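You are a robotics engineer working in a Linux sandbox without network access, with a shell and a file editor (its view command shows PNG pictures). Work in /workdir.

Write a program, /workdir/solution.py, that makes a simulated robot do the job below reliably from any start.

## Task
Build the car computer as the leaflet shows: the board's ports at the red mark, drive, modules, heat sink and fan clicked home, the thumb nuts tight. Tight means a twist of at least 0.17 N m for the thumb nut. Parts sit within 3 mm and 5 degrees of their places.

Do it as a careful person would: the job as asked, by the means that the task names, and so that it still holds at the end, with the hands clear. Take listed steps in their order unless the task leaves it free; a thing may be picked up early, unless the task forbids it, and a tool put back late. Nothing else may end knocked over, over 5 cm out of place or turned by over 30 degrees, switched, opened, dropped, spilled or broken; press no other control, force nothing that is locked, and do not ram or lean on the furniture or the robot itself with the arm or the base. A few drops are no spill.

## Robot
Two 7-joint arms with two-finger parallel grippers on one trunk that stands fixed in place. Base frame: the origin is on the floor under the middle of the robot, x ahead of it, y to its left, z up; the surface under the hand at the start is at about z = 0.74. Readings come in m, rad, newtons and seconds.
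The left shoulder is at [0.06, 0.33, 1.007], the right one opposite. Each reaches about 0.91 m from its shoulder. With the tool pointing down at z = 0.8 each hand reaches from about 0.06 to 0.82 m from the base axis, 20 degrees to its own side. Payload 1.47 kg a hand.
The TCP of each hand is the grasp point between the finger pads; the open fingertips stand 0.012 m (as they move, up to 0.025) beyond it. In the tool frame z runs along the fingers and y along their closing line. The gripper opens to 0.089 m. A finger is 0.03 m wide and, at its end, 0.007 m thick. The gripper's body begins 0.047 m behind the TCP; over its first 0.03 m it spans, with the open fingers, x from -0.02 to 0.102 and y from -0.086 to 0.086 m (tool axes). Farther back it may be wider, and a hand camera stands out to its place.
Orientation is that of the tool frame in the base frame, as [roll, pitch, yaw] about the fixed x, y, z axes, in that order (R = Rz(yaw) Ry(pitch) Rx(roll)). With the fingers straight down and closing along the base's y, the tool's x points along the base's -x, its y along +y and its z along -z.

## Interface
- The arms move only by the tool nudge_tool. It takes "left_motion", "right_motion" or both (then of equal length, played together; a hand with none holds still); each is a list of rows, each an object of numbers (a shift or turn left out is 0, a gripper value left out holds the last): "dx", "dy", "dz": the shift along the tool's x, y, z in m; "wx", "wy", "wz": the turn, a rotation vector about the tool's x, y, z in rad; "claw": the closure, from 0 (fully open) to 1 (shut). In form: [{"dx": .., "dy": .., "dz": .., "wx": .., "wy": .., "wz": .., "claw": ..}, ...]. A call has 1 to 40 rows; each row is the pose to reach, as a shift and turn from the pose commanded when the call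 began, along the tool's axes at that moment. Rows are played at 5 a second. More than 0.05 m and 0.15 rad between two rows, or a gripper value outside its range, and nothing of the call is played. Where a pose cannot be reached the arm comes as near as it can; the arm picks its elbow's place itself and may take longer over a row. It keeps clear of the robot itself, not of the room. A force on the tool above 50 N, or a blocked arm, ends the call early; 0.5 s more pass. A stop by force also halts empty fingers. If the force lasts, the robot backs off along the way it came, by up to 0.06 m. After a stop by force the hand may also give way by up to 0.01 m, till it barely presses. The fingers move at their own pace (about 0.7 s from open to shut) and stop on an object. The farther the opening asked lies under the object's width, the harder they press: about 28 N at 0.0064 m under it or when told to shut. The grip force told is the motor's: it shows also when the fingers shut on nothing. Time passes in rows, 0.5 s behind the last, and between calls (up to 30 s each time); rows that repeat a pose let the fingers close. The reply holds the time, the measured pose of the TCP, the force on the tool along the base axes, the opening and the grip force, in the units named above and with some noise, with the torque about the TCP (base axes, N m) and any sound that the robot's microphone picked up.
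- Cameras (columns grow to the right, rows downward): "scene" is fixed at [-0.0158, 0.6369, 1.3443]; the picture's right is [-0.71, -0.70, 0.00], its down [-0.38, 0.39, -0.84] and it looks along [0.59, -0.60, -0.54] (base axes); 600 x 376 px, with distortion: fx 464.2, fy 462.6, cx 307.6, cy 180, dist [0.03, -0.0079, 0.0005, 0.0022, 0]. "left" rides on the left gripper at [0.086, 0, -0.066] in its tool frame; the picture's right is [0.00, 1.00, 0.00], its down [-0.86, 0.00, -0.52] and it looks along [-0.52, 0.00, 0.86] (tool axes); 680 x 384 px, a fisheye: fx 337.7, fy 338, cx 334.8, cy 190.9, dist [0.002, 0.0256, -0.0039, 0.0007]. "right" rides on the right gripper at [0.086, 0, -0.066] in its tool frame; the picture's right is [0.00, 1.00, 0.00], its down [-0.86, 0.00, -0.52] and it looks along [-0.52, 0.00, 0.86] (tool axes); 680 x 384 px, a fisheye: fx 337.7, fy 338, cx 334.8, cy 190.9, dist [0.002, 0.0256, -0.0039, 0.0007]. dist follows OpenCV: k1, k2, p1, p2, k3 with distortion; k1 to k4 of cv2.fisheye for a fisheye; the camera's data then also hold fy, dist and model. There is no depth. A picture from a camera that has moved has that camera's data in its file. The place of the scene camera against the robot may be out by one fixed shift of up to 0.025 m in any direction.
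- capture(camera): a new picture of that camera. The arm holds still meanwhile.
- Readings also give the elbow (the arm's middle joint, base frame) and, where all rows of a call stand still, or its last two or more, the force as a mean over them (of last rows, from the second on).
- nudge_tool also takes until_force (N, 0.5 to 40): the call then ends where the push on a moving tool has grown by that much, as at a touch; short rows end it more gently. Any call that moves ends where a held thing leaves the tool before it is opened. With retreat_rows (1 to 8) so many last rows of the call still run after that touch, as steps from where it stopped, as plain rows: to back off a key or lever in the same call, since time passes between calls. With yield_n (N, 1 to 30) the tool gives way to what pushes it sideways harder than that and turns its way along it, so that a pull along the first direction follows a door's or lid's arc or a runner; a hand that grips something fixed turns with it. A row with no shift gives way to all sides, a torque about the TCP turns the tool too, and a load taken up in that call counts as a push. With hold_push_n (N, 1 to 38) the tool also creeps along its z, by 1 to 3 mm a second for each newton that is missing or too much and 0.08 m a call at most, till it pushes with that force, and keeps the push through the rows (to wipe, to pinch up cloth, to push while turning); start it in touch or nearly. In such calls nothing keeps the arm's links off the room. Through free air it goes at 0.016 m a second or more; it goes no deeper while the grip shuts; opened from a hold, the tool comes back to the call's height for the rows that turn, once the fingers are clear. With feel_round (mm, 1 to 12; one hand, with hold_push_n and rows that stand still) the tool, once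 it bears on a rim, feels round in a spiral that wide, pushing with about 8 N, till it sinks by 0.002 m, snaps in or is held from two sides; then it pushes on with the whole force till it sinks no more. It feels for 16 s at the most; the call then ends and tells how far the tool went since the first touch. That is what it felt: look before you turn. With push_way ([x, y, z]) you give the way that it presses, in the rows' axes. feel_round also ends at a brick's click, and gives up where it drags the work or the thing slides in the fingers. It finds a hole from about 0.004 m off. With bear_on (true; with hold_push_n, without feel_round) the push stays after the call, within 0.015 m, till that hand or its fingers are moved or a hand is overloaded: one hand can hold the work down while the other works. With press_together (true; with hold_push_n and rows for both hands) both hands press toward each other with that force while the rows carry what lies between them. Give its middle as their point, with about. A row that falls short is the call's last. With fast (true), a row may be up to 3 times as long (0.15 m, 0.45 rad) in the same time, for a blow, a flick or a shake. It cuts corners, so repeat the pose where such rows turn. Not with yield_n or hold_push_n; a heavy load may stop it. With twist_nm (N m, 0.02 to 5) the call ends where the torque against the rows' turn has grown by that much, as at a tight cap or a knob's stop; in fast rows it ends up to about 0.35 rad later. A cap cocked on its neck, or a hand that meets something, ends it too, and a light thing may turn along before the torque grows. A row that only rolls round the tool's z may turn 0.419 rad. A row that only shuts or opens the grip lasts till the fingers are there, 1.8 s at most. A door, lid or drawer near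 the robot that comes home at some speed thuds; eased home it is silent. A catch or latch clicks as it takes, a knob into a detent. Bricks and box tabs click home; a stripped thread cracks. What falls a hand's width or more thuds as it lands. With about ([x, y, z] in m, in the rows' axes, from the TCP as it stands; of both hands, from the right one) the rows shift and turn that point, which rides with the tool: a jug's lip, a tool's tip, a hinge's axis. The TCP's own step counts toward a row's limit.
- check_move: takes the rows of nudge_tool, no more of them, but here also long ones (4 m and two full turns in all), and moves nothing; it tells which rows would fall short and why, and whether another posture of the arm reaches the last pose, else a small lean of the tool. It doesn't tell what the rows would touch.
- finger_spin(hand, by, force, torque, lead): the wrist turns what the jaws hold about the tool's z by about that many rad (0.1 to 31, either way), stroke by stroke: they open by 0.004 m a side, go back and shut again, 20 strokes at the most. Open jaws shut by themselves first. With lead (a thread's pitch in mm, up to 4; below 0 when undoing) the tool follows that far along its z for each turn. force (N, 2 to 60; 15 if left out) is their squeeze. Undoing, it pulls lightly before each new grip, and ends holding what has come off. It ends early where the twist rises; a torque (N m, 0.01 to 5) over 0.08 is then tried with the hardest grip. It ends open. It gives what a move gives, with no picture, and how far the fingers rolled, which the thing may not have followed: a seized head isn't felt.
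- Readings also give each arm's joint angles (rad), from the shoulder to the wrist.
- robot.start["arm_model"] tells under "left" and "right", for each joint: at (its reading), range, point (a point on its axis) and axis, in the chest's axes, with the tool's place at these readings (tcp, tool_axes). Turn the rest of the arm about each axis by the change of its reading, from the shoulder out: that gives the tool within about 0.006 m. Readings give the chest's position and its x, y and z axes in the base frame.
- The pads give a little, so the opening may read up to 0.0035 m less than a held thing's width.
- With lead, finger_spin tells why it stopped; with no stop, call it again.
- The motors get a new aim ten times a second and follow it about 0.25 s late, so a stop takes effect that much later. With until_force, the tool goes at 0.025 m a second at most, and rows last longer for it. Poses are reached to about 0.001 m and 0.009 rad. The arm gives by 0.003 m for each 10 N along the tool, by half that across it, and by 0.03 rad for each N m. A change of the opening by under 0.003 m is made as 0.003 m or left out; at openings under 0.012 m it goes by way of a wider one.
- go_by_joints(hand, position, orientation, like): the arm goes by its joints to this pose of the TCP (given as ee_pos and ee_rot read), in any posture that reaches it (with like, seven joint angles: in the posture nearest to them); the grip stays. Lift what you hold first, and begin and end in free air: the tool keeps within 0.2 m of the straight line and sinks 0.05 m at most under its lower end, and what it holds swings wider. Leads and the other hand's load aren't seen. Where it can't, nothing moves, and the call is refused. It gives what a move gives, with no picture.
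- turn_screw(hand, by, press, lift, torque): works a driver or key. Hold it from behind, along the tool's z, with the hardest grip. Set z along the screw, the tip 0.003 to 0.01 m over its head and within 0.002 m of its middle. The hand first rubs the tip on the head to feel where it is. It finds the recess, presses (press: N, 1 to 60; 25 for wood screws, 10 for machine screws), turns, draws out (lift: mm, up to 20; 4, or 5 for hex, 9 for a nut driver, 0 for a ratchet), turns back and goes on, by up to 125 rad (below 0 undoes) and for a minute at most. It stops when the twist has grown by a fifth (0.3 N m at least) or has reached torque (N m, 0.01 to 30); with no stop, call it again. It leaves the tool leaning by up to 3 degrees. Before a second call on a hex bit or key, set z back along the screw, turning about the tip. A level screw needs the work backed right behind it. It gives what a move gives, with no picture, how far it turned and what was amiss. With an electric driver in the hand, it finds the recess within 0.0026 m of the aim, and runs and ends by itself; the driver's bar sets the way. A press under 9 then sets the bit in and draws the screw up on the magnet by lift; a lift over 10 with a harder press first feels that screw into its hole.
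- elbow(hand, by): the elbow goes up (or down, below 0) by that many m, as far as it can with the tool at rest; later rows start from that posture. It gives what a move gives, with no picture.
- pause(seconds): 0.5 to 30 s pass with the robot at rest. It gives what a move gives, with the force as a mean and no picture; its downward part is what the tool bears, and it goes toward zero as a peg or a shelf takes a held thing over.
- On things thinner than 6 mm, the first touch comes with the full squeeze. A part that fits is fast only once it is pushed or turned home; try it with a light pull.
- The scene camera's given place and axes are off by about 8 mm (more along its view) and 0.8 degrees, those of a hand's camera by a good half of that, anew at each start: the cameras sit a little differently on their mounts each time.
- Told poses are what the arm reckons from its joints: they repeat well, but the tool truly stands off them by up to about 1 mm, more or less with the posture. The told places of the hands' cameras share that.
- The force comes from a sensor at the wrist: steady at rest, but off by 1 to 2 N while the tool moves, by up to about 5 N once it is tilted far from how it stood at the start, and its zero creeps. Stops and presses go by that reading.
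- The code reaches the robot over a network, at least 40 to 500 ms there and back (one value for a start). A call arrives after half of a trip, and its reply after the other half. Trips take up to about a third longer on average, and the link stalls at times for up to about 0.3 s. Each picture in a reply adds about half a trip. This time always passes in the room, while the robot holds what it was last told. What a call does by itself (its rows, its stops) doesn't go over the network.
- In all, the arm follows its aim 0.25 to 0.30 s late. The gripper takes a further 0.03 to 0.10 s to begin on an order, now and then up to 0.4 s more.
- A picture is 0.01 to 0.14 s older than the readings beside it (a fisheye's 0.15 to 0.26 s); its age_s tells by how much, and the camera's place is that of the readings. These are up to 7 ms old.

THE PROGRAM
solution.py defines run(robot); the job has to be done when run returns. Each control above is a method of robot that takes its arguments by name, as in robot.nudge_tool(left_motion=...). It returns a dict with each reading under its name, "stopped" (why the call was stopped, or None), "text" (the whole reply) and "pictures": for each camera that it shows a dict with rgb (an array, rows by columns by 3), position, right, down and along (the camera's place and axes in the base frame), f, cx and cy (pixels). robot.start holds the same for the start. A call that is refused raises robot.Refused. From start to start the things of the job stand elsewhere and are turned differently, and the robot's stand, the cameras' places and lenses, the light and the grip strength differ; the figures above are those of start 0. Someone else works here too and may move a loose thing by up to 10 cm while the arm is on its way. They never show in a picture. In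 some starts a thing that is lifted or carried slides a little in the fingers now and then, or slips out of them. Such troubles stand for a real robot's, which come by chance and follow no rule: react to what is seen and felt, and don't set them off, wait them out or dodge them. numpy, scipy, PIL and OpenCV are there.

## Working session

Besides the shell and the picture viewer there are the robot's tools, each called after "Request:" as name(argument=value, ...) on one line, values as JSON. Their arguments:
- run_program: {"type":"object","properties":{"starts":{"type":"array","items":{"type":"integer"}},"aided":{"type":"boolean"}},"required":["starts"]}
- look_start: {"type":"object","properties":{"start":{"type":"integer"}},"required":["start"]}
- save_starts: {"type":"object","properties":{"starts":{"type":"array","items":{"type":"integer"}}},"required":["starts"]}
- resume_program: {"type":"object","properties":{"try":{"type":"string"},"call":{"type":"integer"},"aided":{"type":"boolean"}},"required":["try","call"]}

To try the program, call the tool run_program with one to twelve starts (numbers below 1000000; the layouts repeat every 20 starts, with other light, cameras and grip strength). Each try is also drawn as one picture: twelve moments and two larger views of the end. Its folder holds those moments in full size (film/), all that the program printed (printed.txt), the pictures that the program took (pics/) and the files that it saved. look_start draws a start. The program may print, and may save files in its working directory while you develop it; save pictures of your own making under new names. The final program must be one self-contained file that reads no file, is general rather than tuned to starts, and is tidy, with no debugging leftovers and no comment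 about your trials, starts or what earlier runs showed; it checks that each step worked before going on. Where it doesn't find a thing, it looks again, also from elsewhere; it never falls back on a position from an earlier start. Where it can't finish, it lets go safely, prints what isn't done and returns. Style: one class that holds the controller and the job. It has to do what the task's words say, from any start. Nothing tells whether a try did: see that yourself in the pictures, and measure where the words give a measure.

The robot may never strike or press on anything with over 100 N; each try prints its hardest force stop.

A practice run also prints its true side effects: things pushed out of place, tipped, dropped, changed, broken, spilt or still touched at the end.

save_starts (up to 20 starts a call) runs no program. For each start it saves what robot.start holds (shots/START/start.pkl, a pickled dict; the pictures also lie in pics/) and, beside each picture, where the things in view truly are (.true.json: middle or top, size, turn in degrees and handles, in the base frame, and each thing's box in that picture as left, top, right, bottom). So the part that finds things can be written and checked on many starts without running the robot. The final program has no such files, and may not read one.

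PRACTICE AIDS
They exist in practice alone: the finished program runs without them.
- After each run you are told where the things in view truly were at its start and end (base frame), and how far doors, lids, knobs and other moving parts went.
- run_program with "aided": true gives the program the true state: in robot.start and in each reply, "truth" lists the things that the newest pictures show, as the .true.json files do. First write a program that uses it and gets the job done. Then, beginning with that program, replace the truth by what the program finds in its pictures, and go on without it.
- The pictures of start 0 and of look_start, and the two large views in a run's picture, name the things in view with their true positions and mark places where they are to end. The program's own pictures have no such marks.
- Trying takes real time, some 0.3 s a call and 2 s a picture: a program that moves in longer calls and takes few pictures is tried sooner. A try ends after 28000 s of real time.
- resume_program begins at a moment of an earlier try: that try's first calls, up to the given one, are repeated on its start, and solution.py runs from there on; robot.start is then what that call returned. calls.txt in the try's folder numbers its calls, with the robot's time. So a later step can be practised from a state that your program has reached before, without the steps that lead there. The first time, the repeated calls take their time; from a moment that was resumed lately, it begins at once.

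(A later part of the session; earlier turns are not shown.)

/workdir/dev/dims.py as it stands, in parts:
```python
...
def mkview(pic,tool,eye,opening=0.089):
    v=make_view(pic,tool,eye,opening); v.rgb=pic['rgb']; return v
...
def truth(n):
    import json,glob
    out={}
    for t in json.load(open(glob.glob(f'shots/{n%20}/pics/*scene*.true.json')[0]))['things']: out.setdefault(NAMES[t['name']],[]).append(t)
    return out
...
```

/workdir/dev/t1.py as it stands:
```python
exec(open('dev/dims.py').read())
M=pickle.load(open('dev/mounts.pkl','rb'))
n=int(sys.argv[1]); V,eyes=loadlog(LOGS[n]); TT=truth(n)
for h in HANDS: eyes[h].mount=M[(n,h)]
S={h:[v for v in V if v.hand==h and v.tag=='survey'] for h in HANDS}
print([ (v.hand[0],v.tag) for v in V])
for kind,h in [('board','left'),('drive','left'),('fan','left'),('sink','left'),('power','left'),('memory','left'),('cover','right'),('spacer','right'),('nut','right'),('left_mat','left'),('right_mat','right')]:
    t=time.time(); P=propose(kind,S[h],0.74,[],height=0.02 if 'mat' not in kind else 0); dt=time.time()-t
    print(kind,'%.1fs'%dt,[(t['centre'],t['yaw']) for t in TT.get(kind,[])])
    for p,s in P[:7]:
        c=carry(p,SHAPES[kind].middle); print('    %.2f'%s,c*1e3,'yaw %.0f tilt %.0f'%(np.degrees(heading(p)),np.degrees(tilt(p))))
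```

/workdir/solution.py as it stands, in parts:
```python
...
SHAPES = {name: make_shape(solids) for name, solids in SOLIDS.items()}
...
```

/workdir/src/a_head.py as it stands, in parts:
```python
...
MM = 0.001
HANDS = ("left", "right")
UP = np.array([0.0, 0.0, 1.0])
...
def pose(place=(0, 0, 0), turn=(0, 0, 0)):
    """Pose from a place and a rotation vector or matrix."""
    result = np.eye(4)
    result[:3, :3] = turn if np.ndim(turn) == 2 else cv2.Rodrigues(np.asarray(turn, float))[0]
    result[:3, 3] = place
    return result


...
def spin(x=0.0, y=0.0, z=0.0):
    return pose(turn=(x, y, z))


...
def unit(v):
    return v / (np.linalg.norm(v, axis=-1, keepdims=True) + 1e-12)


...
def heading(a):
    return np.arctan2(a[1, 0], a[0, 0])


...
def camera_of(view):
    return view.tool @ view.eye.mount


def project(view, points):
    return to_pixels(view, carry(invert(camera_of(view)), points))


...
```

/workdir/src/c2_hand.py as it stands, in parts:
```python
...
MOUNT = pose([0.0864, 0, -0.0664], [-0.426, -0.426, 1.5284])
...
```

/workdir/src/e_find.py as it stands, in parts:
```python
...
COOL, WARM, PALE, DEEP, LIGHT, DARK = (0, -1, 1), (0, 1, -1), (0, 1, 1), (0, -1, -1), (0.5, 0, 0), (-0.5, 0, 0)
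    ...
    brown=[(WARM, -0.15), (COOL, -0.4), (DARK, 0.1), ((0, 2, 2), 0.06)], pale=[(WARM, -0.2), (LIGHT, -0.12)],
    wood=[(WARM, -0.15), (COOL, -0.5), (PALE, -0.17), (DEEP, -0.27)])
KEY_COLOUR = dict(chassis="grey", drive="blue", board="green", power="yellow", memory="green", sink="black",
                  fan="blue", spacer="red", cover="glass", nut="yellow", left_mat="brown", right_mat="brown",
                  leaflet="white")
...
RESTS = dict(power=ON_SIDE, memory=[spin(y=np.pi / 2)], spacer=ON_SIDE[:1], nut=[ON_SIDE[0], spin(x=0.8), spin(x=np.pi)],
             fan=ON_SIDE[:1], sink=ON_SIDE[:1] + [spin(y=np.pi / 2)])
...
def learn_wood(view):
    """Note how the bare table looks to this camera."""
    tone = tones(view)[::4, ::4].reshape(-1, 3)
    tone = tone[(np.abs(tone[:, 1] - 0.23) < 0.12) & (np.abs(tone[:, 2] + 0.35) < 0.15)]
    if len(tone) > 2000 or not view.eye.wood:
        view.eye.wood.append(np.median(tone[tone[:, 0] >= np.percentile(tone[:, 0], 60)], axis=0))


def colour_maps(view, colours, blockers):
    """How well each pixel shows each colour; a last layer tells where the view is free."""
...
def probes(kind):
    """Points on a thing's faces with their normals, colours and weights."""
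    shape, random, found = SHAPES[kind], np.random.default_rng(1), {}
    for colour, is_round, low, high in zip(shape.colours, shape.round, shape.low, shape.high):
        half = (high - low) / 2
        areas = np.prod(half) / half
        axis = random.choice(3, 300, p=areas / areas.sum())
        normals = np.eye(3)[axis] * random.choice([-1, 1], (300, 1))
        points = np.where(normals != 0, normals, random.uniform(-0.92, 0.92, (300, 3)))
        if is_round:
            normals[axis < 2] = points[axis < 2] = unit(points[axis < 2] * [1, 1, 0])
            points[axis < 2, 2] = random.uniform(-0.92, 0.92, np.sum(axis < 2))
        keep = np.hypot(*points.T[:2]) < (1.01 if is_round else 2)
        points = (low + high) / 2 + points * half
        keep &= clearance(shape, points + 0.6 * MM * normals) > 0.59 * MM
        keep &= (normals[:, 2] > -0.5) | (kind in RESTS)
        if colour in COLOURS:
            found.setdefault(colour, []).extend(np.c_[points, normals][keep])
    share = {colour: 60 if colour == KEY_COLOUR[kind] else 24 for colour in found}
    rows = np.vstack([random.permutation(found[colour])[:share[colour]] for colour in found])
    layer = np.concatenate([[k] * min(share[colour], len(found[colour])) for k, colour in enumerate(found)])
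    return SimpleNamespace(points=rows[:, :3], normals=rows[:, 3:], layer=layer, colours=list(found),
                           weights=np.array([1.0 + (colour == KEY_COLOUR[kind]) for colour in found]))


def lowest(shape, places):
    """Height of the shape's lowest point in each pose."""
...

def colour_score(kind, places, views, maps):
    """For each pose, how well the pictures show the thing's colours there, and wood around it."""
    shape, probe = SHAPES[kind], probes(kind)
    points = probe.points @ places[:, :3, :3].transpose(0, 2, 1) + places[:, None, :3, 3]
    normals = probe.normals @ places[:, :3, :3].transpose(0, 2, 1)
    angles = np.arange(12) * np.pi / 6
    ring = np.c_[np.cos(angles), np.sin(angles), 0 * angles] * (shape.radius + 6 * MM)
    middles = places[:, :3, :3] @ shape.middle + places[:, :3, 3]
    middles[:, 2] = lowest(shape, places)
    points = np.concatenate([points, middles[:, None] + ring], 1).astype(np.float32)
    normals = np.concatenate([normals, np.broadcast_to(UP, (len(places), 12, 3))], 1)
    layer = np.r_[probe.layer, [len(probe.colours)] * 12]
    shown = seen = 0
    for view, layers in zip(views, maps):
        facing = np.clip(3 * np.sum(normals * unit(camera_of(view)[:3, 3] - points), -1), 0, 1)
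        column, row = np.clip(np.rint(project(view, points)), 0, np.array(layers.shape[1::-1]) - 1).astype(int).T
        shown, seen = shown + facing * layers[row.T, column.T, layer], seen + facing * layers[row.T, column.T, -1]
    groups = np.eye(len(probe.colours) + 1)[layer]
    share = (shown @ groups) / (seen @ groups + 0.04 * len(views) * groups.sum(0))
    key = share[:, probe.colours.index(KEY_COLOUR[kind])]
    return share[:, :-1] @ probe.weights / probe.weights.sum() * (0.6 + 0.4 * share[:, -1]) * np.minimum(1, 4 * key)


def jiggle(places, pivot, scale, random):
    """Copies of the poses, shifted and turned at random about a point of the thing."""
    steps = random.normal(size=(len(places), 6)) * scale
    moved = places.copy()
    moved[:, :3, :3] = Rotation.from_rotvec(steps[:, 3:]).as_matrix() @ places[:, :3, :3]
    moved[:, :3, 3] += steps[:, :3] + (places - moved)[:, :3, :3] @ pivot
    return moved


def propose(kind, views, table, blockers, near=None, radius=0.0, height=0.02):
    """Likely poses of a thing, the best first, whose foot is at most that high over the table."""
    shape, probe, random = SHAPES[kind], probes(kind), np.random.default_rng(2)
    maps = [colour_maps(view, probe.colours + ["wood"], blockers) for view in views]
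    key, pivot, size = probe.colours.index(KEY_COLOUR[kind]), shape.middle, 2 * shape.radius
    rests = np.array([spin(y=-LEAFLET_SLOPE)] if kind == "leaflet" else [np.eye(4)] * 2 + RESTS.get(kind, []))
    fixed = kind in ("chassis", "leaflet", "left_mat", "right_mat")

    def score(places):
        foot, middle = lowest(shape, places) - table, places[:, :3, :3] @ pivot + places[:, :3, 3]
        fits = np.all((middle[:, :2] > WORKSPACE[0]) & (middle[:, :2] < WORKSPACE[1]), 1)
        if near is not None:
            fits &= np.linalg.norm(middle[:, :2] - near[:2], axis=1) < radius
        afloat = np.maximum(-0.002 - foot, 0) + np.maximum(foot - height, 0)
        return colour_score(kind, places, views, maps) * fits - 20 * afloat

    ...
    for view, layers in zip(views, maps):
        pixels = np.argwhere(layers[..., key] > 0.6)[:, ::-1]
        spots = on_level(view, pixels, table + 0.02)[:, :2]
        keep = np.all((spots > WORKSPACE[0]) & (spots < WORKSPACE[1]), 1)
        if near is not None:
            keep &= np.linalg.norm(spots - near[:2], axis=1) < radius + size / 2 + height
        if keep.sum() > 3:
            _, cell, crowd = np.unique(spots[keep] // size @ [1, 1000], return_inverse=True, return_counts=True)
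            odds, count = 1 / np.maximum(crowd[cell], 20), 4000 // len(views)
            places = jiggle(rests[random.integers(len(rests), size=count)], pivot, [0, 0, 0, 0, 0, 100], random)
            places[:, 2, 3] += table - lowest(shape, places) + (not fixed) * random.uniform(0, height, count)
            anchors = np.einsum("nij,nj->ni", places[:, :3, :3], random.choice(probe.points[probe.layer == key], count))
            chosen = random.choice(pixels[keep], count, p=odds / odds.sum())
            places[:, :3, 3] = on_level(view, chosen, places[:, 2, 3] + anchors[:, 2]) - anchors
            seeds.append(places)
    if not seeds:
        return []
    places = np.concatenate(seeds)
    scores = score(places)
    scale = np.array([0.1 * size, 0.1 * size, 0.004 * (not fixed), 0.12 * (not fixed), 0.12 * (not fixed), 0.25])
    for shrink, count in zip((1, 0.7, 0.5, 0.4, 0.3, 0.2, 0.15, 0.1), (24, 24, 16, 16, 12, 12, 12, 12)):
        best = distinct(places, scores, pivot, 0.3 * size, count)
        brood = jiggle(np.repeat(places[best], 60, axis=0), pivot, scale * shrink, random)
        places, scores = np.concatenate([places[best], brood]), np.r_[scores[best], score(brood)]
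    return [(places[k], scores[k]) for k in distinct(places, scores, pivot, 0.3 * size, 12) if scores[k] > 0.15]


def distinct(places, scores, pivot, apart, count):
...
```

View /workdir/pics/m.png

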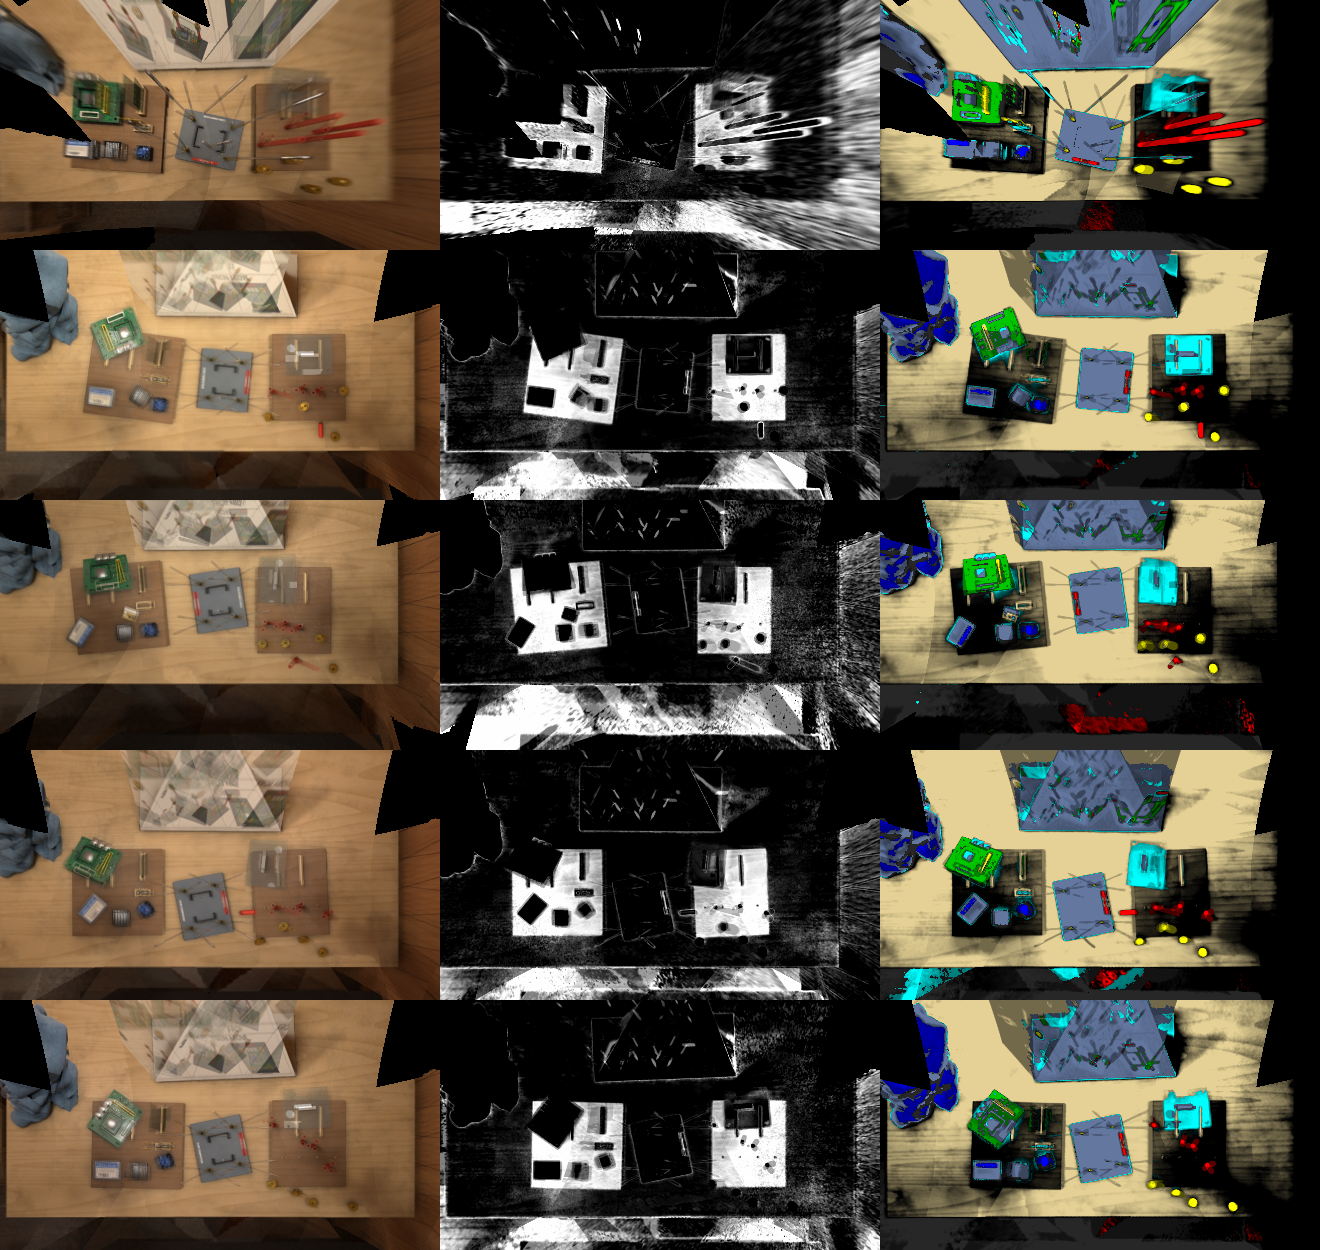

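```bash
cd /workdir && df -h . | tail -1; du -sh runs; ls runs/009_start5 runs/009_start5/pics | head -30; cat runs/009_start5/pics/$(ls runs/009_start5/pics | grep json | sed -n 3p); tail -5 runs/009_start5/calls.txt | cut -c1-300; python3 - <<'EOF'
import pickle,numpy as np
for n in range(20):
    s=pickle.load(open(f'shots/{n}/start.pkl','rb'))
    print(n,s['left_ee_pos'],s['left_ee_rot'],s['right_ee_pos'],s['chest position'],s['left_joint angles'][6],s['right_joint angles'][6])
print(s['arm_model']['left']['range'])
EOF
```

```text
/dev/vda        252G  1.8G   80G   3% /
336M	runs
runs/009_start5:
calls.txt
film
film.png
log.pkl
pics
printed.txt
solution.py

runs/009_start5/pics:
368_scene.json
368_scene.png
370_right.json
370_right.png
373_right.json
373_right.png
376_right.json
376_right.png
379_right.json
379_right.png
382_right.json
382_right.png
387_right.json
387_right.png
390_right.json
390_right.png
415_right.json
415_right.png
424_right.json
424_right.png
{"position": [0.3912, 0.1462, 0.9337], "right": [0.4809, 0.8768, 0.0038], "down": [0.6437, -0.3561, 0.6774], "along": [0.5953, -0.3232, -0.7356], "f": 337.7, "cx": 334.8, "cy": 190.9, "fy": 338.0, "dist": [0.002, 0.0256, -0.0039, 0.0007], "model": "fisheye", "age_s": 0.186}604 993.8 s capture
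605 1019.3 s finger_spin
606 1020.3 s nudge_tool
607 1020.5 s capture
608 1021.8 s nudge_tool
0 [0.3816, 0.0873, 1.112] [3.141, 0.0, -3.142] [0.3891, -0.2503, 1.1114] [-0.0001, 0.0001, 1.0069] -2.478 -2.794
1 [0.3769, 0.107, 1.1124] [3.141, -0.002, -3.14] [0.4348, -0.2262, 1.0266] [0.0002, 0.0001, 1.0071] -2.51 -2.602
2 [0.377, 0.1068, 1.093] [3.142, 0.0, -3.14] [0.3593, -0.1552, 1.0853] [0.0001, -0.0001, 1.0071] -2.459 -2.529
3 [0.4503, 0.1064, 1.0221] [-3.142, 0.0, -3.142] [0.4464, -0.2524, 1.0059] [0.0001, -0.0, 1.0071] -2.625 -2.834
4 [0.3879, 0.0547, 1.1009] [-3.142, 0.0, 3.141] [0.3464, -0.1827, 1.1117] [0.0001, 0.0, 1.0072] -2.456 -2.412
5 [0.3817, 0.0864, 1.1085] [3.142, 0.002, -3.14] [0.4471, -0.2227, 1.0112] [0.0001, 0.0001, 1.0069] -2.475 -2.779
6 [0.4391, 0.1464, 1.0303] [3.142, 0.0, -3.14] [0.3956, -0.24, 1.0848] [-0.0, -0.0001, 1.007] -2.649 -2.766
7 [0.4399, 0.1441, 1.0505] [-3.14, 0.0, -3.14] [0.4239, -0.1856, 1.0516] [0.0, 0.0001, 1.007] -2.574 -2.602
8 [0.3746, 0.1135, 1.0966] [3.14, 0.0, 3.138] [0.4967, -0.3091, 1.0171] [-0.0001, 0.0002, 1.007] -2.464 2.564
9 [0.3869, 0.0559, 1.1068] [-3.14, 0.0, 3.138] [0.3898, -0.2488, 1.1078] [-0.0001, 0.0001, 1.0069] -2.456 -2.433
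10 [0.4348, 0.1587, 1.0198] [-3.142, -0.002, -3.14] [0.3566, -0.1622, 1.1037] [-0.0, -0.0001, 1.0071] -2.663 -2.545
11 [0.4503, 0.1077, 1.0201] [3.141, 0.0, -3.141] [0.3384, -0.1965, 1.1141] [-0.0, 0.0001, 1.007] -2.627 -2.662
12 [0.4589, 0.0614, 0.9852] [-3.142, 0.0, 3.142] [0.3993, -0.2343, 1.08] [-0.0, -0.0001, 1.007] -2.546 -2.62
13 [0.443, 0.1353, 1.0593] [3.141, 0.0, -3.14] [0.3649, -0.2852, 1.1141] [0.0, 0.0001, 1.007] -2.595 -2.709
14 [0.3798, 0.0945, 1.0626] [3.142, 0.0, -3.141] [0.3461, -0.1834, 1.1119] [0.0001, -0.0001, 1.007] -2.452 -2.412
15 [0.4632, -0.005, 1.0447] [-3.14, 0.002, 3.141] [0.4384, -0.3736, 1.0833] [-0.0, 0.0001, 1.0069] -2.429 2.723
16 [0.4294, 0.1723, 1.038] [3.141, 0.0, -3.142] [0.4471, -0.2553, 1.0174] [0.0001, -0.0, 1.0069] -2.676 -2.838
17 [0.4248, 0.1848, 1.0394] [3.142, 0.002, -3.14] [0.4048, -0.2241, 1.0579] [0.0002, 0.0001, 1.007] -2.688 -2.747
18 [0.3715, 0.1238, 1.1114] [-3.142, 0.0, 3.141] [0.4623, -0.2672, 1.0141] [-0.0, -0.0001, 1.0069] -2.436 -2.841
19 [0.4434, 0.131, 1.0166] [3.142, -0.002, -3.141] [0.4215, -0.1914, 1.0347] [-0.0001, -0.0001, 1.0069] -2.625 -2.637
[[-3.05433, 3.05433], [-2.02458, 2.05949], [-3.05433, 3.05433], [-0.05236, 3.15905], [-3.05433, 3.05433], [-1.65806, 3.10669], [-3.05433, 3.05433]]
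```

```bash
cd /workdir && cut -c1-330 runs/009_start5/printed.txt | tail -42; ls runs/009_start5
```

```text
  [632] lift: p [444.1 -68.2 796.1] F [-0.2 -0.4 -0.5] M [ 0.08 -0.02 -0.01] w 24.9 g 28 
nut in hand [ 0.69 -0.28  0.44 -0.45 -0.84  0.  ] 0.76 48 [ 0.4   0.23  0.31 19.26 14.39  0.01]
chassis base [-0.24  0.23 -0.28 -0.    0.01 -0.06] 0.62 250
    start [-0.07  0.33 14.25 -0.15  0.18  0.12]
  [646] enter: p [561.8   7.3 850.9] F [ 0.3 -0.6  0.1] M [0.11 0.02 0.  ] w 24.9 g 28 stopped in row 5 (right hand): TOUCH
    touch [ 0.89  0.2   7.46  0.25 -0.22  0.11]
  [648] hold: p [561.8   7.3 850.9] F [-1.3 -1.8  3.6] M [0.1  0.06 0.  ] w 24.9 g 28 
    held [ 0.83  0.2   7.46  0.25 -0.11  0.11]
  [668] spin: p [562.4   8.1 849.4] F [ 0.  -0.9 -0.4] M [0.14 0.   0.01] w 37.7 g 0 fingers rolled: 6.283 | strokes: 3
    spun [  -1.04    0.52    5.96   -1.52    2.26 -179.89]
[{'name': 'thumb nut', 'centre': [0.563, 0.008, 0.829], 'size': [0.025, 0.025, 0.015], 'yaw': 121.0, 'tilt': 0, 'foot_top_z': [0.822, 0.837]}, {'name': 'thumb nut', 'centre': [0.472, -0.149, 0.755], 'size': [0.025, 0.025, 0.015], 'yaw': -90.0, 'tilt': 0, 'foot_top_z': [0.748, 0.763]}, {'name': 'thumb nut', 'centre': [0.409, -0.3
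  [730] spin: p [561.9   7.2 845.7] F [ 0.1 -1.2 -0.7] M [0.19 0.02 0.01] w 37.1 g 0 fingers rolled: 16.057 | strokes: 6
    spun [  0.36   0.81   2.26   0.6   -2.26 160.2 ]
[{'name': 'thumb nut', 'centre': [0.563, 0.008, 0.827], 'size': [0.025, 0.025, 0.015], 'yaw': -72.0, 'tilt': 0, 'foot_top_z': [0.819, 0.834]}, {'name': 'thumb nut', 'centre': [0.472, -0.149, 0.755], 'size': [0.025, 0.025, 0.015], 'yaw': -90.0, 'tilt': 0, 'foot_top_z': [0.748, 0.763]}, {'name': 'thumb nut', 'centre': [0.409, -0.3
  [791] spin: p [562.2   7.2 843. ] F [ 0.  -1.2 -0.3] M [ 0.18  0.   -0.01] w 36.0 g 0 fingers rolled: 15.708 | strokes: 6
    spun [  0.23   0.9   -0.44   0.42  -1.82 159.69]
[{'name': 'thumb nut', 'centre': [0.563, 0.007, 0.824], 'size': [0.025, 0.025, 0.015], 'yaw': 109.0, 'tilt': 0, 'foot_top_z': [0.817, 0.832]}, {'name': 'thumb nut', 'centre': [0.472, -0.149, 0.755], 'size': [0.025, 0.025, 0.015], 'yaw': -90.0, 'tilt': 0, 'foot_top_z': [0.748, 0.763]}, {'name': 'thumb nut', 'centre': [0.409, -0.3
  [816] spin: p [562.6   7.5 842.8] F [-0.1 -0.8 -0.1] M [0.14 0.   0.  ] w 36.0 g 0 fingers rolled: 1.466 | strokes: 3 | stopped: the twist at the wrist rose to the torque asked for
    spun [  -0.13    0.55   -0.65    0.02    0.85 -123.98]
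[{'name': 'thumb nut', 'centre': [0.563, 0.007, 0.824], 'size': [0.025, 0.025, 0.015], 'yaw': 6.0, 'tilt': 0, 'foot_top_z': [0.817, 0.832]}, {'name': 'thumb nut', 'centre': [0.472, -0.149, 0.755], 'size': [0.025, 0.025, 0.015], 'yaw': -90.0, 'tilt': 0, 'foot_top_z': [0.748, 0.763]}, {'name': 'thumb nut', 'centre': [0.409, -0.307
nut seen [ 0.1  -0.37 -0.4   0.   -0.    0.  ] 0.9 [0.38 0.25 0.57 2.98 2.98 0.01]
  [833] grip: p [ 472.2 -148.7  776.6] F [ 0.  -1.  -0.1] M [ 0.15 -0.01  0.01] w 24.9 g 28 
  [834] lift: p [ 471.8 -148.9  796.7] F [ 0.  -0.8 -0.7] M [0.14 0.   0.01] w 24.9 g 28 
nut in hand [ 0.74  0.26  0.47  0.27 -0.77 -0.  ] 0.71 49 [ 0.41  0.23  0.32 18.59 13.58  0.01]
chassis base [-0.19 -0.52  0.4  -0.    0.   -0.01] 0.52 268
    start [-0.13  0.01 14.23 -0.01  0.15  0.01]
  [848] enter: p [473.1  26.8 855.7] F [-0.5 -1.2 -0.1] M [0.12 0.02 0.01] w 24.9 g 28 stopped in row 4 (right hand): TOUCH
    touch [ 0.02 -0.1  11.83  0.1   0.09  0.13]
  [850] hold: p [472.9  26.5 852.5] F [ 0.  -0.8 -0.7] M [ 0.14 -0.01  0.01] w 24.9 g 28 
    held [ 0.39 -0.08  8.63  0.1   0.09  0.13]
  [870] spin: p [472.5  26.4 850.7] F [-0.2 -0.7 -0.3] M [ 0.13 -0.02  0.01] w 37.7 g 0 fingers rolled: 6.283 | strokes: 3
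    spun [  -1.35   -0.31    6.85   -1.57   -1.16 -179.71]
[{'name': 'thumb nut', 'centre': [0.562, 0.007, 0.824], 'size': [0.025, 0.025, 0.015], 'yaw': 5.0, 'tilt': 0, 'foot_top_z': [0.817, 0.832]}, {'name': 'thumb nut', 'centre': [0.473, 0.027, 0.829], 'size': [0.025, 0.025, 0.015], 'yaw': -86.0, 'tilt': 0, 'foot_top_z': [0.822, 0.837]}, {'name': 'thumb nut', 'centre': [0.409, -0.307,
  [931] spin: p [471.6  26.1 848.4] F [-0.5 -0.9 -0.2] M [ 0.16 -0.08  0.02] w 37.7 g 0 fingers rolled: 16.057 | strokes: 6
    spun [ -0.57  -0.16   4.56   1.71  -0.21 166.17]
[{'name': 'thumb nut', 'centre': [0.562, 0.007, 0.824], 'size': [0.025, 0.025, 0.015], 'yaw': 5.0, 'tilt': 0, 'foot_top_z': [0.817, 0.832]}, {'name': 'thumb nut', 'centre': [0.472, 0.027, 0.827], 'size': [0.025, 0.025, 0.015], 'yaw': 85.0, 'tilt': 0, 'foot_top_z': [0.819, 0.834]}, {'name': 'thumb nut', 'centre': [0.409, -0.307, 
  [993] spin: p [471.   25.5 846.3] F [ 0.  -0.9 -0.7] M [0.15 0.   0.01] w 37.7 g 0 fingers rolled: 15.359 | strokes: 6
    spun [   0.28   -0.49    2.46   -1.39    0.72 -174.27]
[{'name': 'thumb nut', 'centre': [0.562, 0.007, 0.824], 'size': [0.025, 0.025, 0.015], 'yaw': 5.0, 'tilt': 0, 'foot_top_z': [0.817, 0.832]}, {'name': 'thumb nut', 'centre': [0.472, 0.026, 0.824], 'size': [0.025, 0.025, 0.015], 'yaw': -75.0, 'tilt': 0, 'foot_top_z': [0.817, 0.832]}, {'name': 'thumb nut', 'centre': [0.409, -0.307,
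  [1019] spin: p [471.8  26.  845.5] F [-0.1 -1.  -0.7] M [ 0.16 -0.03  0.01] w 36.8 g 0 fingers rolled: 2.077 | strokes: 3 | stopped: the twist at the wrist rose to the torque asked for
    spun [   0.24   -0.85    1.63    0.47    0.73 -104.2 ]
[{'name': 'thumb nut', 'centre': [0.562, 0.007, 0.824], 'size': [0.025, 0.025, 0.015], 'yaw': 5.0, 'tilt': 0, 'foot_top_z': [0.817, 0.832]}, {'name': 'thumb nut', 'centre': [0.472, 0.026, 0.824], 'size': [0.025, 0.025, 0.015], 'yaw': 125.0, 'tilt': 0, 'foot_top_z': [0.817, 0.832]}, {'name': 'thumb nut', 'centre': [0.387, -0.225,
calls.txt
film
film.png
log.pkl
pics
printed.txt
solution.py
```

```bash
cd /workdir && cat > dev/t4.py <<'EOF'
exec(open('dev/dims.py').read())
for n in range(20):
    s=pickle.load(open(f'shots/{n}/start.pkl','rb')); V=[]
    for h in HANDS:
        v=mkview(s['pictures'][h],pose(s[h+'_ee_pos'],Rotation.from_euler('xyz',s[h+'_ee_rot']).as_matrix()),SimpleNamespace(mount=MOUNT,wood=[]),s[h+'_gripper_width']); learn_wood(v); V.append(v)
    P=propose('chassis',V,0.74,[],height=0); c=truth(n)['chassis'][0]
    print(n,' | '.join('%.2f %s %.0f'%(sc,((p[:3,3]-c['centre'])[:2]*1e3).round(),(np.degrees(heading(p))-c['yaw']+180)%360-180) for p,sc in P[:5]))
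EOF
python3 dev/t4.py
```

```text
0 0.62 [-2.  3.] -1 | 0.43 [139. 571.] -114 | 0.50 [-1. 10.] -174 | 0.36 [77.  3.] -175 | 0.35 [195. 141.] 114
1 0.55 [3. 4.] 0 | 0.40 [174. 586.] -7 | 0.51 [3. 4.] -178 | 0.38 [262. 604.] -126 | 0.37 [ 85. -12.] 172
2 0.51 [2. 1.] 1 | 0.49 [8. 2.] -179 | 0.36 [264.  30.] 14 | 0.36 [ 321. -226.] 167 | 0.35 [178. 556.] -12
3 0.54 [-3.  0.] -2 | 0.46 [166. 586.] 43 | 0.39 [225. 633.] 39 | 0.37 [ 92. 591.] 125 | 0.35 [231. 158.] -83
4 0.42 [14.  5.] 141 | 0.38 [204. 555.] 18 | 0.35 [325. 622.] 158 | 0.34 [304. 184.] -13 | 0.33 [330. -82.] -3
5 0.51 [-0. 14.] 1 | 0.42 [219. 578.] 110 | 0.49 [-2. 11.] 178 | 0.37 [297. 160.] -154 | 0.34 [289. 603.] 34
6 0.59 [ 4. -1.] 0 | 0.40 [174. 570.] -69 | 0.40 [269. 142.] 150 | 0.49 [3. 1.] -177 | 0.36 [102. 596.] -30
7 0.51 [1. 9.] -3 | 0.36 [ 292. -144.] -83 | 0.36 [309. 111.] 168 | 0.34 [-34. -63.] -100 | 0.34 [215. 592.] -67
8 0.54 [3. 5.] -2 | 0.43 [ 95. 566.] 144 | 0.38 [156. 518.] 68 | 0.34 [207. 600.] 141 | 0.34 [215. 129.] 98
9 0.57 [ 3. -1.] 1 | 0.42 [149. 577.] -87 | 0.36 [222. 614.] -96 | 0.34 [202. 524.] 71 | 0.34 [295. 631.] 79
10 0.51 [ 3. -0.] 2 | 0.36 [316. 114.] 11 | 0.34 [ 324. -119.] 75 | 0.34 [227. 534.] -82 | 0.46 [2. 2.] -179
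11 0.50 [1. 1.] 1 | 0.39 [103. 581.] -59 | 0.35 [213.  99.] -1 | 0.34 [ 243. -165.] 136 | 0.34 [189. 612.] -133
12 0.62 [ 2. -3.] -0 | 0.40 [245. 573.] 66 | 0.37 [ 326. -146.] -171 | 0.36 [328. 202.] 56 | 0.35 [309. 632.] 152
13 0.61 [ 3. -5.] 1 | 0.38 [210. 548.] -129 | 0.37 [291. 117.] 178 | 0.35 [ 310. -143.] -1 | 0.34 [78. 19.] 178
14 0.54 [-3.  2.] 2 | 0.42 [138. 571.] 140 | 0.36 [199. 627.] -147 | 0.35 [123. 487.] 29 | 0.33 [ 265. -118.] 103
15 0.61 [5. 3.] 2 | 0.39 [245. 570.] -151 | 0.37 [ 319. -158.] 20 | 0.37 [307. 636.] -108 | 0.36 [268. 126.] 45
16 0.56 [5. 2.] 1 | 0.39 [200. 561.] -171 | 0.38 [-63. -31.] 31 | 0.36 [267. 113.] 81 | 0.36 [253. 614.] -163
17 0.56 [ 7. -7.] 1 | 0.53 [ 7. -5.] -177 | 0.41 [214. 566.] -93 | 0.39 [ 91. -15.] 168 | 0.37 [295. 604.] -126
18 0.46 [ 1. -4.] -3 | 0.41 [113. 549.] 141 | 0.36 [219. -97.] -103 | 0.36 [192. 597.] 58 | 0.35 [445. 524.] -82
19 0.61 [-3. -4.] 3 | 0.37 [218. 604.] -21 | 0.35 [277.  82.] -82 | 0.35 [131. 583.] 102 | 0.47 [-9. -3.] 175
```

```bash
cd /workdir && python3 - <<'EOF'
s=open('src/e_find.py').read()
a=s.index('def colour_score'); b=s.index('def jiggle')
s=s[:a]+'''def colour_score(kind, places, views, maps):
    """For each pose, how well the pictures show the thing's colours there, and its ground around it."""
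    shape, probe = SHAPES[kind], probes(kind)
    turns, origins = places[:, :3, :3].transpose(0, 2, 1), places[:, None, :3, 3]
    angles = (np.arange(24) + 0.5) * np.pi / 12
    ring = np.c_[np.cos(angles), np.sin(angles), 0 * angles]
    if kind in RESTS:
        ring = shape.middle @ turns[:, None] + origins[:, None] + ring * (shape.radius + 6 * MM)
        ring = ring[:, 0]
        ring[..., 2] = lowest(shape, places)[:, None]
    else:
        half = shape.high.max(0) - shape.middle + 10 * MM
        ring = (shape.middle * [1, 1, 0] + half * ring / np.abs(ring).max(1, keepdims=True)) @ turns + origins
    points = np.concatenate([probe.points @ turns + origins, ring], 1).astype(np.float32)
    normals = np.concatenate([probe.normals @ turns, np.broadcast_to(UP, ring.shape)], 1)
    layer = np.r_[probe.layer, [len(probe.colours) - 1] * 24]
    shown = seen = 0
    for view, layers in zip(views, maps):
        facing = np.clip(3 * np.sum(normals * unit(camera_of(view)[:3, 3] - points), -1), 0, 1)
        column, row = np.clip(np.rint(project(view, points)), 0, np.array(layers.shape[1::-1]) - 1).astype(int).T
        shown, seen = shown + facing * layers[row.T, column.T, layer], seen + facing * layers[row.T, column.T, -1]
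    groups = np.eye(len(probe.colours))[layer]
    unseen = 0.04 * len(views) * groups.sum(0)
    weights = 1.0 + (np.array(probe.colours) == KEY_COLOUR[kind])
    share = (shown @ groups + 0.3 * unseen * (weights == 1)) / (seen @ groups + unseen)
    return (np.exp(np.log(share + 0.1) @ weights / weights.sum()) - 0.1) * np.minimum(1, 4 * share[:, weights.argmax()])


'''+s[b:]
s=s.replace('''layer=layer, colours=list(found),
                           weights=np.array([1.0 + (colour == KEY_COLOUR[kind]) for colour in found]))''','''layer=layer,
                           colours=[*found, "bare" if kind.endswith("mat") else "wood"])''')
s=s.replace('colour_maps(view, probe.colours + ["wood"], blockers)','colour_maps(view, probe.colours, blockers)')
s=s.replace('''    wood=[(WARM''','''    bare=[(WARM, -0.2), ((0, -2, -2), -0.06)],
    wood=[(WARM''')
s=s.replace("4000 // len(views)","8000 // len(views)")
open('src/e_find.py','w').write(s)
EOF
python3 dev/t4.py; python3 dev/t1.py 1 | tail -18
```

```text
0 0.66 [-0.  4.] -0 | 0.36 [141. 570.] -118 | 0.35 [ 79. -10.] 172 | 0.34 [ 61. 588.] -48 | 0.32 [219.  17.] 7
1 0.38 [10.  0.] 35 | 0.36 [ 267. -124.] 91 | 0.36 [-309.  387.] -40 | 0.36 [-80.  -7.] 28 | 0.34 [197. 506.] 129
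2 0.47 [3. 0.] 2 | 0.36 [ 284. -227.] 162 | 0.33 [302. -93.] -98 | 0.32 [178. 549.] -166 | 0.32 [469.  77.] -178
3 0.42 [6. 1.] 179 | 0.39 [146. 580.] 106 | 0.36 [215. 619.] 41 | 0.33 [76. 34.] 52 | 0.33 [352. 191.] -101
4 0.37 [-18. -40.] -63 | 0.35 [180. 600.] -134 | 0.34 [-414. -129.] 44 | 0.33 [199. 521.] 65 | 0.33 [464. 581.] 51
5 0.51 [-1. 13.] 1 | 0.38 [434. 349.] -131 | 0.37 [486. 407.] 124 | 0.37 [177. 593.] 64 | 0.35 [300. 147.] 114
6 0.63 [ 4. -2.] 1 | 0.37 [344. 154.] 163 | 0.35 [ 27. -78.] 61 | 0.35 [110. 593.] -35 | 0.35 [192. 563.] -58
7 0.47 [2. 6.] -4 | 0.36 [ 255. -151.] -91 | 0.36 [550. 162.] -76 | 0.33 [295. -84.] -168 | 0.33 [76.  2.] 16
8 0.56 [5. 6.] -4 | 0.40 [150. 504.] -39 | 0.38 [106. 443.] -11 | 0.36 [ 62. 574.] 175 | 0.36 [230. 557.] 92
9 0.55 [ 4. -4.] -3 | 0.36 [161. 562.] -161 | 0.33 [252. 628.] -146 | 0.32 [ 247. -149.] -3 | 0.31 [196. 496.] 62
10 0.50 [ 1. -1.] 1 | 0.37 [535. 177.] 83 | 0.34 [ 282. -141.] 70 | 0.34 [-70. -33.] 33 | 0.33 [177. 588.] -54
11 0.51 [ 1. -3.] 1 | 0.37 [-11. 613.] -128 | 0.37 [506. 146.] 173 | 0.36 [ 66. 615.] -72 | 0.34 [130. 552.] -104
12 0.64 [ 1. -4.] 1 | 0.44 [186. 622.] 89 | 0.42 [119. 573.] -11 | 0.39 [600. 399.] -39 | 0.38 [571. 252.] -46
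13 0.64 [ 3. -5.] 1 | 0.34 [218. 533.] -146 | 0.34 [294.  26.] -94 | 0.32 [143. 574.] -87 | 0.31 [481. -16.] 114
14 0.54 [-3.  0.] 2 | 0.36 [-476. -147.] 106 | 0.36 [131. 522.] 65 | 0.35 [377. 628.] 64 | 0.35 [ 14. -82.] 34
15 0.64 [6. 3.] 2 | 0.41 [-60. -39.] 32 | 0.35 [574. 419.] 89 | 0.35 [ 284. -126.] 69 | 0.34 [254. 539.] 151
16 0.58 [8. 3.] 0 | 0.44 [-61. -31.] 32 | 0.36 [359. 125.] 85 | 0.36 [163. 539.] 143 | 0.35 [367.  31.] 65
17 0.58 [ 7. -5.] 1 | 0.39 [450. 132.] 98 | 0.39 [-67. -21.] 33 | 0.37 [207. 549.] 111 | 0.35 [ 89. -17.] 166
18 0.49 [ 3. 13.] 2 | 0.41 [448. 464.] 21 | 0.38 [ 55. 585.] -123 | 0.37 [181. 577.] -149 | 0.36 [449. 539.] -79
19 0.61 [-4. -3.] 4 | 0.37 [ 546. -234.] 5 | 0.36 [243. -18.] -97 | 0.36 [520.  86.] 26 | 0.35 [ 227. -256.] 55
[('l', 'survey'), ('l', 'survey'), ('l', 'survey'), ('l', 'chassis'), ('l', 'chassis'), ('l', 'chassis'), ('l', 'chassis'), ('l', 'main board'), ('l', 'main board'), ('l', 'power module'), ('l', 'power module'), ('l', 'heat sink'), ('l', 'heat sink'), ('r', 'survey'), ('r', 'survey'), ('r', 'survey'), ('r', 'chassis'), ('r', 'chassis'), ('r', 'chassis'), ('r', 'chassis'), ('r', 'close'), ('r', 'close'), ('r', 'close'), ('r', 'close')]
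board 1.4s [([0.696, 0.349, 0.766], 112.0)]
    0.59 [693.88 348.14 768.76] yaw 114 tilt 9
    0.34 [ 747.75 -152.57  761.85] yaw -5 tilt 9
    0.33 [745.04 366.76 758.85] yaw 106 tilt 9
    0.33 [712.48 301.59 751.52] yaw -70 tilt 4
    0.29 [ 813.69 -153.49  765.51] yaw 118 tilt 4
    0.27 [670.96 393.54 750.46] yaw -43 tilt 2
    0.23 [658.55 311.35 754.62] yaw -73 tilt 4
drive 1.0s [([0.513, 0.398, 0.753], -98.0)]
    0.83 [513.81 398.5  763.23] yaw -99 tilt 8
    0.57 [516.07 422.37 747.78] yaw -109 tilt 5
    0.56 [509.77 374.41 748.96] yaw -94 tilt 5
    0.54 [485.88 240.77 759.19] yaw -127 tilt 16
    0.53 [994.4  -65.82 763.33] yaw -34 tilt 11
    0.53 [1023.33  -79.08  754.37] yaw -18 tilt 8
    0.51 [1028.1   -43.26  758.84] yaw 162 tilt 13Traceback (most recent call last):
  File "/workdir/dev/t1.py", line 8, in <module>
    t=time.time(); P=propose(kind,S[h],0.74,[],height=0.02 if 'mat' not in kind else 0); dt=time.time()-t
                     ~~~~~~~^^^^^^^^^^^^^^^^^^^^^^^^^^^^^^^^^^^^^^^^^^^^^^^^^^^^^^^^^^^
  File "<string>", line 624, in propose
  File "<string>", line 603, in score
  File "<string>", line 559, in colour_score
numpy._core._exceptions._ArrayMemoryError: Unable to allocate 34.3 GiB for an array with shape (7998, 7998, 24, 3) and data type float64
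```

```bash
cd /workdir && python3 - <<'EOF'
s=open('src/e_find.py').read()
a=s.index('def colour_score'); b=s.index('def jiggle')
s=s[:a]+'''def colour_score(kind, places, views, maps, detail=1.0):
    """For each pose, how well the pictures show the thing's colours there, and its ground around it."""
    shape, probe = SHAPES[kind], probes(kind)
    turns, origins = places[:, :3, :3].transpose(0, 2, 1), places[:, None, :3, 3]
    angles = (np.arange(24) + 0.5) * np.pi / 12
    ring = np.c_[np.cos(angles), np.sin(angles), 0 * angles]
    if kind in RESTS:
        ring = shape.middle[None] @ turns + origins + ring * (shape.radius + 6 * MM)
        ring[..., 2] = lowest(shape, places)[:, None]
    else:
        half = shape.high.max(0) - shape.middle + 10 * MM
        ring = (shape.middle * [1, 1, 0] + half * ring / np.abs(ring).max(1, keepdims=True)) @ turns + origins
    points = np.concatenate([probe.points @ turns + origins, ring], 1).astype(np.float32)
    normals = np.concatenate([probe.normals @ turns, np.broadcast_to(UP, ring.shape)], 1)
    layer = np.r_[probe.layer, [len(probe.colours) - 1] * 24]
    shown = seen = 0
    for view, layers in zip(views, maps):
        facing = np.clip(3 * np.sum(normals * unit(camera_of(view)[:3, 3] - points), -1), 0, 1)
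        column, row = np.clip(np.rint(project(view, points)), 0, np.array(layers.shape[1::-1]) - 1).astype(int).T
        shown, seen = shown + facing * layers[row.T, column.T, layer], seen + facing * layers[row.T, column.T, -1]
    groups = np.eye(len(probe.colours))[layer]
    share = shown @ groups / (seen @ groups + 0.15 * groups.sum(0))
    key = probe.colours.index(KEY_COLOUR[kind])
    weights = np.full(len(probe.colours), detail)
    weights[[key, -1]] = 2, 1.5
    return (np.exp(np.log(share + 0.15) @ weights / weights.sum()) - 0.15) * np.minimum(1, 4 * share[:, key])


'''+s[b:]
s=s.replace("def score(places):","def score(places, detail):").replace("colour_score(kind, places, views, maps) * fits","colour_score(kind, places, views, maps, detail) * fits")
s=s.replace("    scores = score(places)\n","    scores = score(places, 0.3)\n")
s=s.replace('''        brood = jiggle(np.repeat(places[best], 60, axis=0), pivot, scale * shrink, random)
        places, scores = np.concatenate([places[best], brood]), np.r_[scores[best], score(brood)]
''','''        brood = jiggle(np.repeat(places[best], 60, axis=0), pivot, scale * shrink, random)
        turned = [places[best] @ spin(z=k * np.pi / 2) for k in range(1 if kind == "leaflet" else 4)]
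        places = np.concatenate([*turned, brood])
        scores = score(places, 1.3 - shrink)
''')
open('src/e_find.py','w').write(s)
EOF
python3 dev/t4.py; python3 dev/t1.py 1 | tail -72
```

```text
0 0.61 [-0.  4.] -1 | 0.36 [-80.  -6.] 31 | 0.32 [105. 562.] 121 | 0.32 [79. -8.] 174 | 0.44 [-0.  3.] -179
1 0.51 [5. 3.] -2 | 0.33 [-77. -11.] 31 | 0.32 [87. -2.] 173 | 0.31 [173. 553.] 122 | 0.30 [ 271. -114.] 118
2 0.43 [3. 0.] 2 | 0.32 [ 281. -233.] 170 | 0.31 [224. 526.] -105 | 0.29 [ 313. -155.] 93 | 0.28 [294. 600.] -128
3 0.54 [3. 0.] 3 | 0.34 [128. 571.] -73 | 0.33 [208. 577.] 31 | 0.29 [-68. -25.] -153 | 0.28 [79. 22.] 86
4 0.54 [4. 2.] 0 | 0.32 [ 33. -72.] 41 | 0.32 [177. 597.] -134 | 0.30 [240. 518.] 61 | 0.28 [-60. -52.] -67
5 0.46 [-1. 13.] 1 | 0.32 [206. 546.] -149 | 0.31 [-10.  90.] 44 | 0.31 [-33. -59.] 151 | 0.30 [310.  70.] -72
6 0.56 [ 4. -3.] 0 | 0.32 [-35. -84.] 102 | 0.31 [112. 603.] -11 | 0.31 [124. 520.] -128 | 0.31 [191. 565.] -57
7 0.43 [5. 6.] 4 | 0.32 [-30. -66.] -103 | 0.30 [ 257. -154.] -81 | 0.29 [226. 552.] 28 | 0.27 [ 83. -16.] -10
8 0.50 [7. 3.] 2 | 0.32 [ 17. -72.] 35 | 0.31 [136. 537.] 99 | 0.31 [ 58. 579.] -155 | 0.30 [237. 551.] 99
9 0.50 [4. 1.] -0 | 0.34 [ 30. -80.] 33 | 0.33 [150. 561.] 12 | 0.29 [198. 502.] 48 | 0.29 [234. 614.] -155
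10 0.46 [ 1. -1.] 1 | 0.31 [-73. -31.] 31 | 0.31 [177. 588.] -52 | 0.30 [ 282. -140.] 69 | 0.29 [229. 531.] 170
11 0.45 [ 1. -2.] 1 | 0.32 [133. 538.] -123 | 0.30 [195. 613.] -136 | 0.27 [201. -44.] -9 | 0.27 [188.  91.] 79
12 0.57 [ 2. -4.] 2 | 0.36 [83.  8.] 35 | 0.32 [302.  69.] -167 | 0.43 [ 4. -5.] -179 | 0.31 [357. 588.] 20
13 0.59 [ 3. -5.] 1 | 0.32 [225. 528.] -148 | 0.30 [82. 10.] 173 | 0.29 [-26. -83.] 73 | 0.28 [243.  92.] 42
14 0.49 [-3.  0.] 2 | 0.33 [128. 527.] 74 | 0.32 [114. 601.] 171 | 0.31 [  6. -78.] 31 | 0.29 [-86. -30.] -69
15 0.58 [7. 4.] 1 | 0.36 [-57. -38.] 33 | 0.45 [7. 2.] -179 | 0.30 [325. 637.] -65 | 0.30 [ 281. -121.] 78
16 0.53 [8. 3.] -0 | 0.40 [-63. -31.] 31 | 0.31 [158. 563.] 107 | 0.30 [81. 23.] -100 | 0.30 [185. 492.] -134
17 0.52 [ 7. -5.] 1 | 0.36 [-68. -20.] 30 | 0.32 [ 90. -12.] 171 | 0.32 [244. 523.] 176 | 0.30 [186. 590.] 2
18 0.44 [ 4. 14.] 3 | 0.32 [ 66. 588.] -116 | 0.32 [182. 578.] -149 | 0.29 [ 177. -110.] -61 | 0.29 [197.  75.] -99
19 0.56 [-4. -3.] 2 | 0.34 [ 12. -82.] 33 | 0.31 [251. -38.] -82 | 0.31 [ 245. -114.] -97 | 0.30 [228. 613.] -144
fan 0.9s [([0.49, 0.222, 0.754], -98.0)]
    0.84 [484.89 222.86 762.96] yaw -142 tilt 2
    0.82 [482.76 215.84 747.44] yaw -104 tilt 3
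    0.77 [487.87 227.2  779.3 ] yaw 108 tilt 101
    0.72 [492.96 207.17 762.23] yaw -103 tilt 87
    0.71 [498.11 226.14 752.23] yaw 13 tilt 8
    0.82 [486.5  214.36 747.28] yaw -30 tilt 3
    0.67 [497.23 235.55 767.57] yaw 65 tilt 8
sink 0.8s [([0.515, 0.283, 0.757], 57.0)]
    0.78 [346.72 510.87 780.8 ] yaw -136 tilt 106
    0.77 [205.87 439.24 770.99] yaw 68 tilt 83
    0.77 [225.9  440.44 780.12] yaw -155 tilt 78
    0.77 [340.24 538.09 772.09] yaw -82 tilt 104
    0.75 [331.5  658.23 761.06] yaw 3 tilt 17
    0.75 [325.93 263.95 765.92] yaw 179 tilt 2
    0.75 [357.19 531.36 783.51] yaw -60 tilt 59
power 0.9s [([0.563, 0.222, 0.764], -98.0)]
    0.41 [ 450.56 -116.68  750.7 ] yaw 54 tilt 90
    0.39 [458.07 -97.3  764.39] yaw -119 tilt 96
    0.39 [ 444.41 -132.34  743.37] yaw -126 tilt 92
    0.37 [ 465.39 -107.83  749.65] yaw -62 tilt 93
    0.36 [619.58  82.17 758.2 ] yaw -85 tilt 8
    0.36 [466.24 -80.05 767.22] yaw -92 tilt 8
    0.36 [471.85 -67.54 778.53] yaw 88 tilt 15
memory 1.0s [([0.64, 0.217, 0.763], -98.0)]
    0.57 [650.51 213.34 763.91] yaw 87 tilt 15
    0.53 [691.96 307.91 776.73] yaw -65 tilt 12
    0.52 [736.82 320.97 771.24] yaw -80 tilt 7
    0.52 [689.8  290.21 760.51] yaw -54 tilt 3
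    0.48 [755.81 317.08 759.18] yaw 90 tilt 83
    0.46 [670.97 276.45 766.85] yaw -23 tilt 12
    0.42 [723.39 302.4  753.75] yaw -35 tilt 4
cover 0.9s [([0.635, -0.225, 0.768], -90.0)]
    0.89 [ 641.38 -229.46  761.83] yaw -91 tilt 7
    0.85 [ 642.43 -229.07  762.27] yaw 91 tilt 5
    0.69 [ 626.56 -174.17  758.02] yaw -150 tilt 3
    0.67 [ 592.69 -254.93  764.35] yaw -56 tilt 7
    0.66 [ 665.55 -278.51  761.39] yaw 37 tilt 6
    0.58 [ 696.04 -232.14  754.09] yaw 82 tilt 4
    0.56 [ 680.82 -175.78  761.96] yaw 127 tilt 6
spacer 0.6s [([0.527, -0.118, 0.769], 170.0), ([0.537, -0.207, 0.769], 77.0), ([0.53, -0.251, 0.769], -90.0), ([0.411, -0.261, 0.746], -89.0)]
    0.90 [ 410.34 -261.07  748.63] yaw 95 tilt 90
    0.89 [ 530.25 -251.48  778.18] yaw 42 tilt 5
    0.87 [ 538.57 -207.62  775.06] yaw 121 tilt 8
    0.83 [ 412.06 -260.56  765.83] yaw -106 tilt 4
    0.81 [ 427.22 -261.71  766.63] yaw -159 tilt 4
    0.80 [ 523.27 -116.02  776.05] yaw -69 tilt 10
    0.80 [ 395.26 -260.09  748.81] yaw -95 tilt 85
nut 0.7s [([0.452, -0.107, 0.751], 133.0), ([0.483, -0.212, 0.755], 88.0), ([0.393, -0.303, 0.747], 156.0), ([0.531, -0.327, 0.755], -3.0)]
    0.93 [ 530.65 -328.51  756.74] yaw -98 tilt 31
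    0.93 [ 389.71 -304.32  749.66] yaw -161 tilt 16
    0.91 [ 530.75 -323.68  767.27] yaw -179 tilt 92
    0.91 [ 483.47 -211.18  763.63] yaw 126 tilt 98
    0.90 [ 394.92 -300.44  759.22] yaw 179 tilt 37
    0.90 [ 449.31 -101.58  750.6 ] yaw 115 tilt 9
    0.88 [ 479.82 -209.26  752.05] yaw 139 tilt 15
left_mat 1.1s []
    0.60 [483.51 304.11 748.5 ] yaw -82 tilt 0
    0.55 [655.72 370.59 748.5 ] yaw 152 tilt 0
    0.55 [545.25 429.2  748.5 ] yaw 116 tilt 0
    0.50 [604.87 264.38 748.5 ] yaw 34 tilt 0
    0.49 [291.07 376.99 748.5 ] yaw 90 tilt 0
    0.49 [ 565.91 -167.14  748.5 ] yaw 166 tilt 0
    0.47 [336.28 235.49 748.5 ] yaw 15 tilt 0
right_mat 1.0s []
    0.56 [569.82 258.75 748.5 ] yaw 167 tilt 0
    0.52 [ 506.84 -230.47  748.5 ] yaw -76 tilt 0
    0.50 [ 615.24 -213.21  748.5 ] yaw 108 tilt 0
    0.50 [ 402.94 -222.85  748.5 ] yaw -4 tilt 0
    0.49 [478.97 202.8  748.5 ] yaw 44 tilt 0
    0.47 [475.9  322.94 748.5 ] yaw -96 tilt 0
    0.46 [587.14 156.24 748.5 ] yaw 88 tilt 0
```

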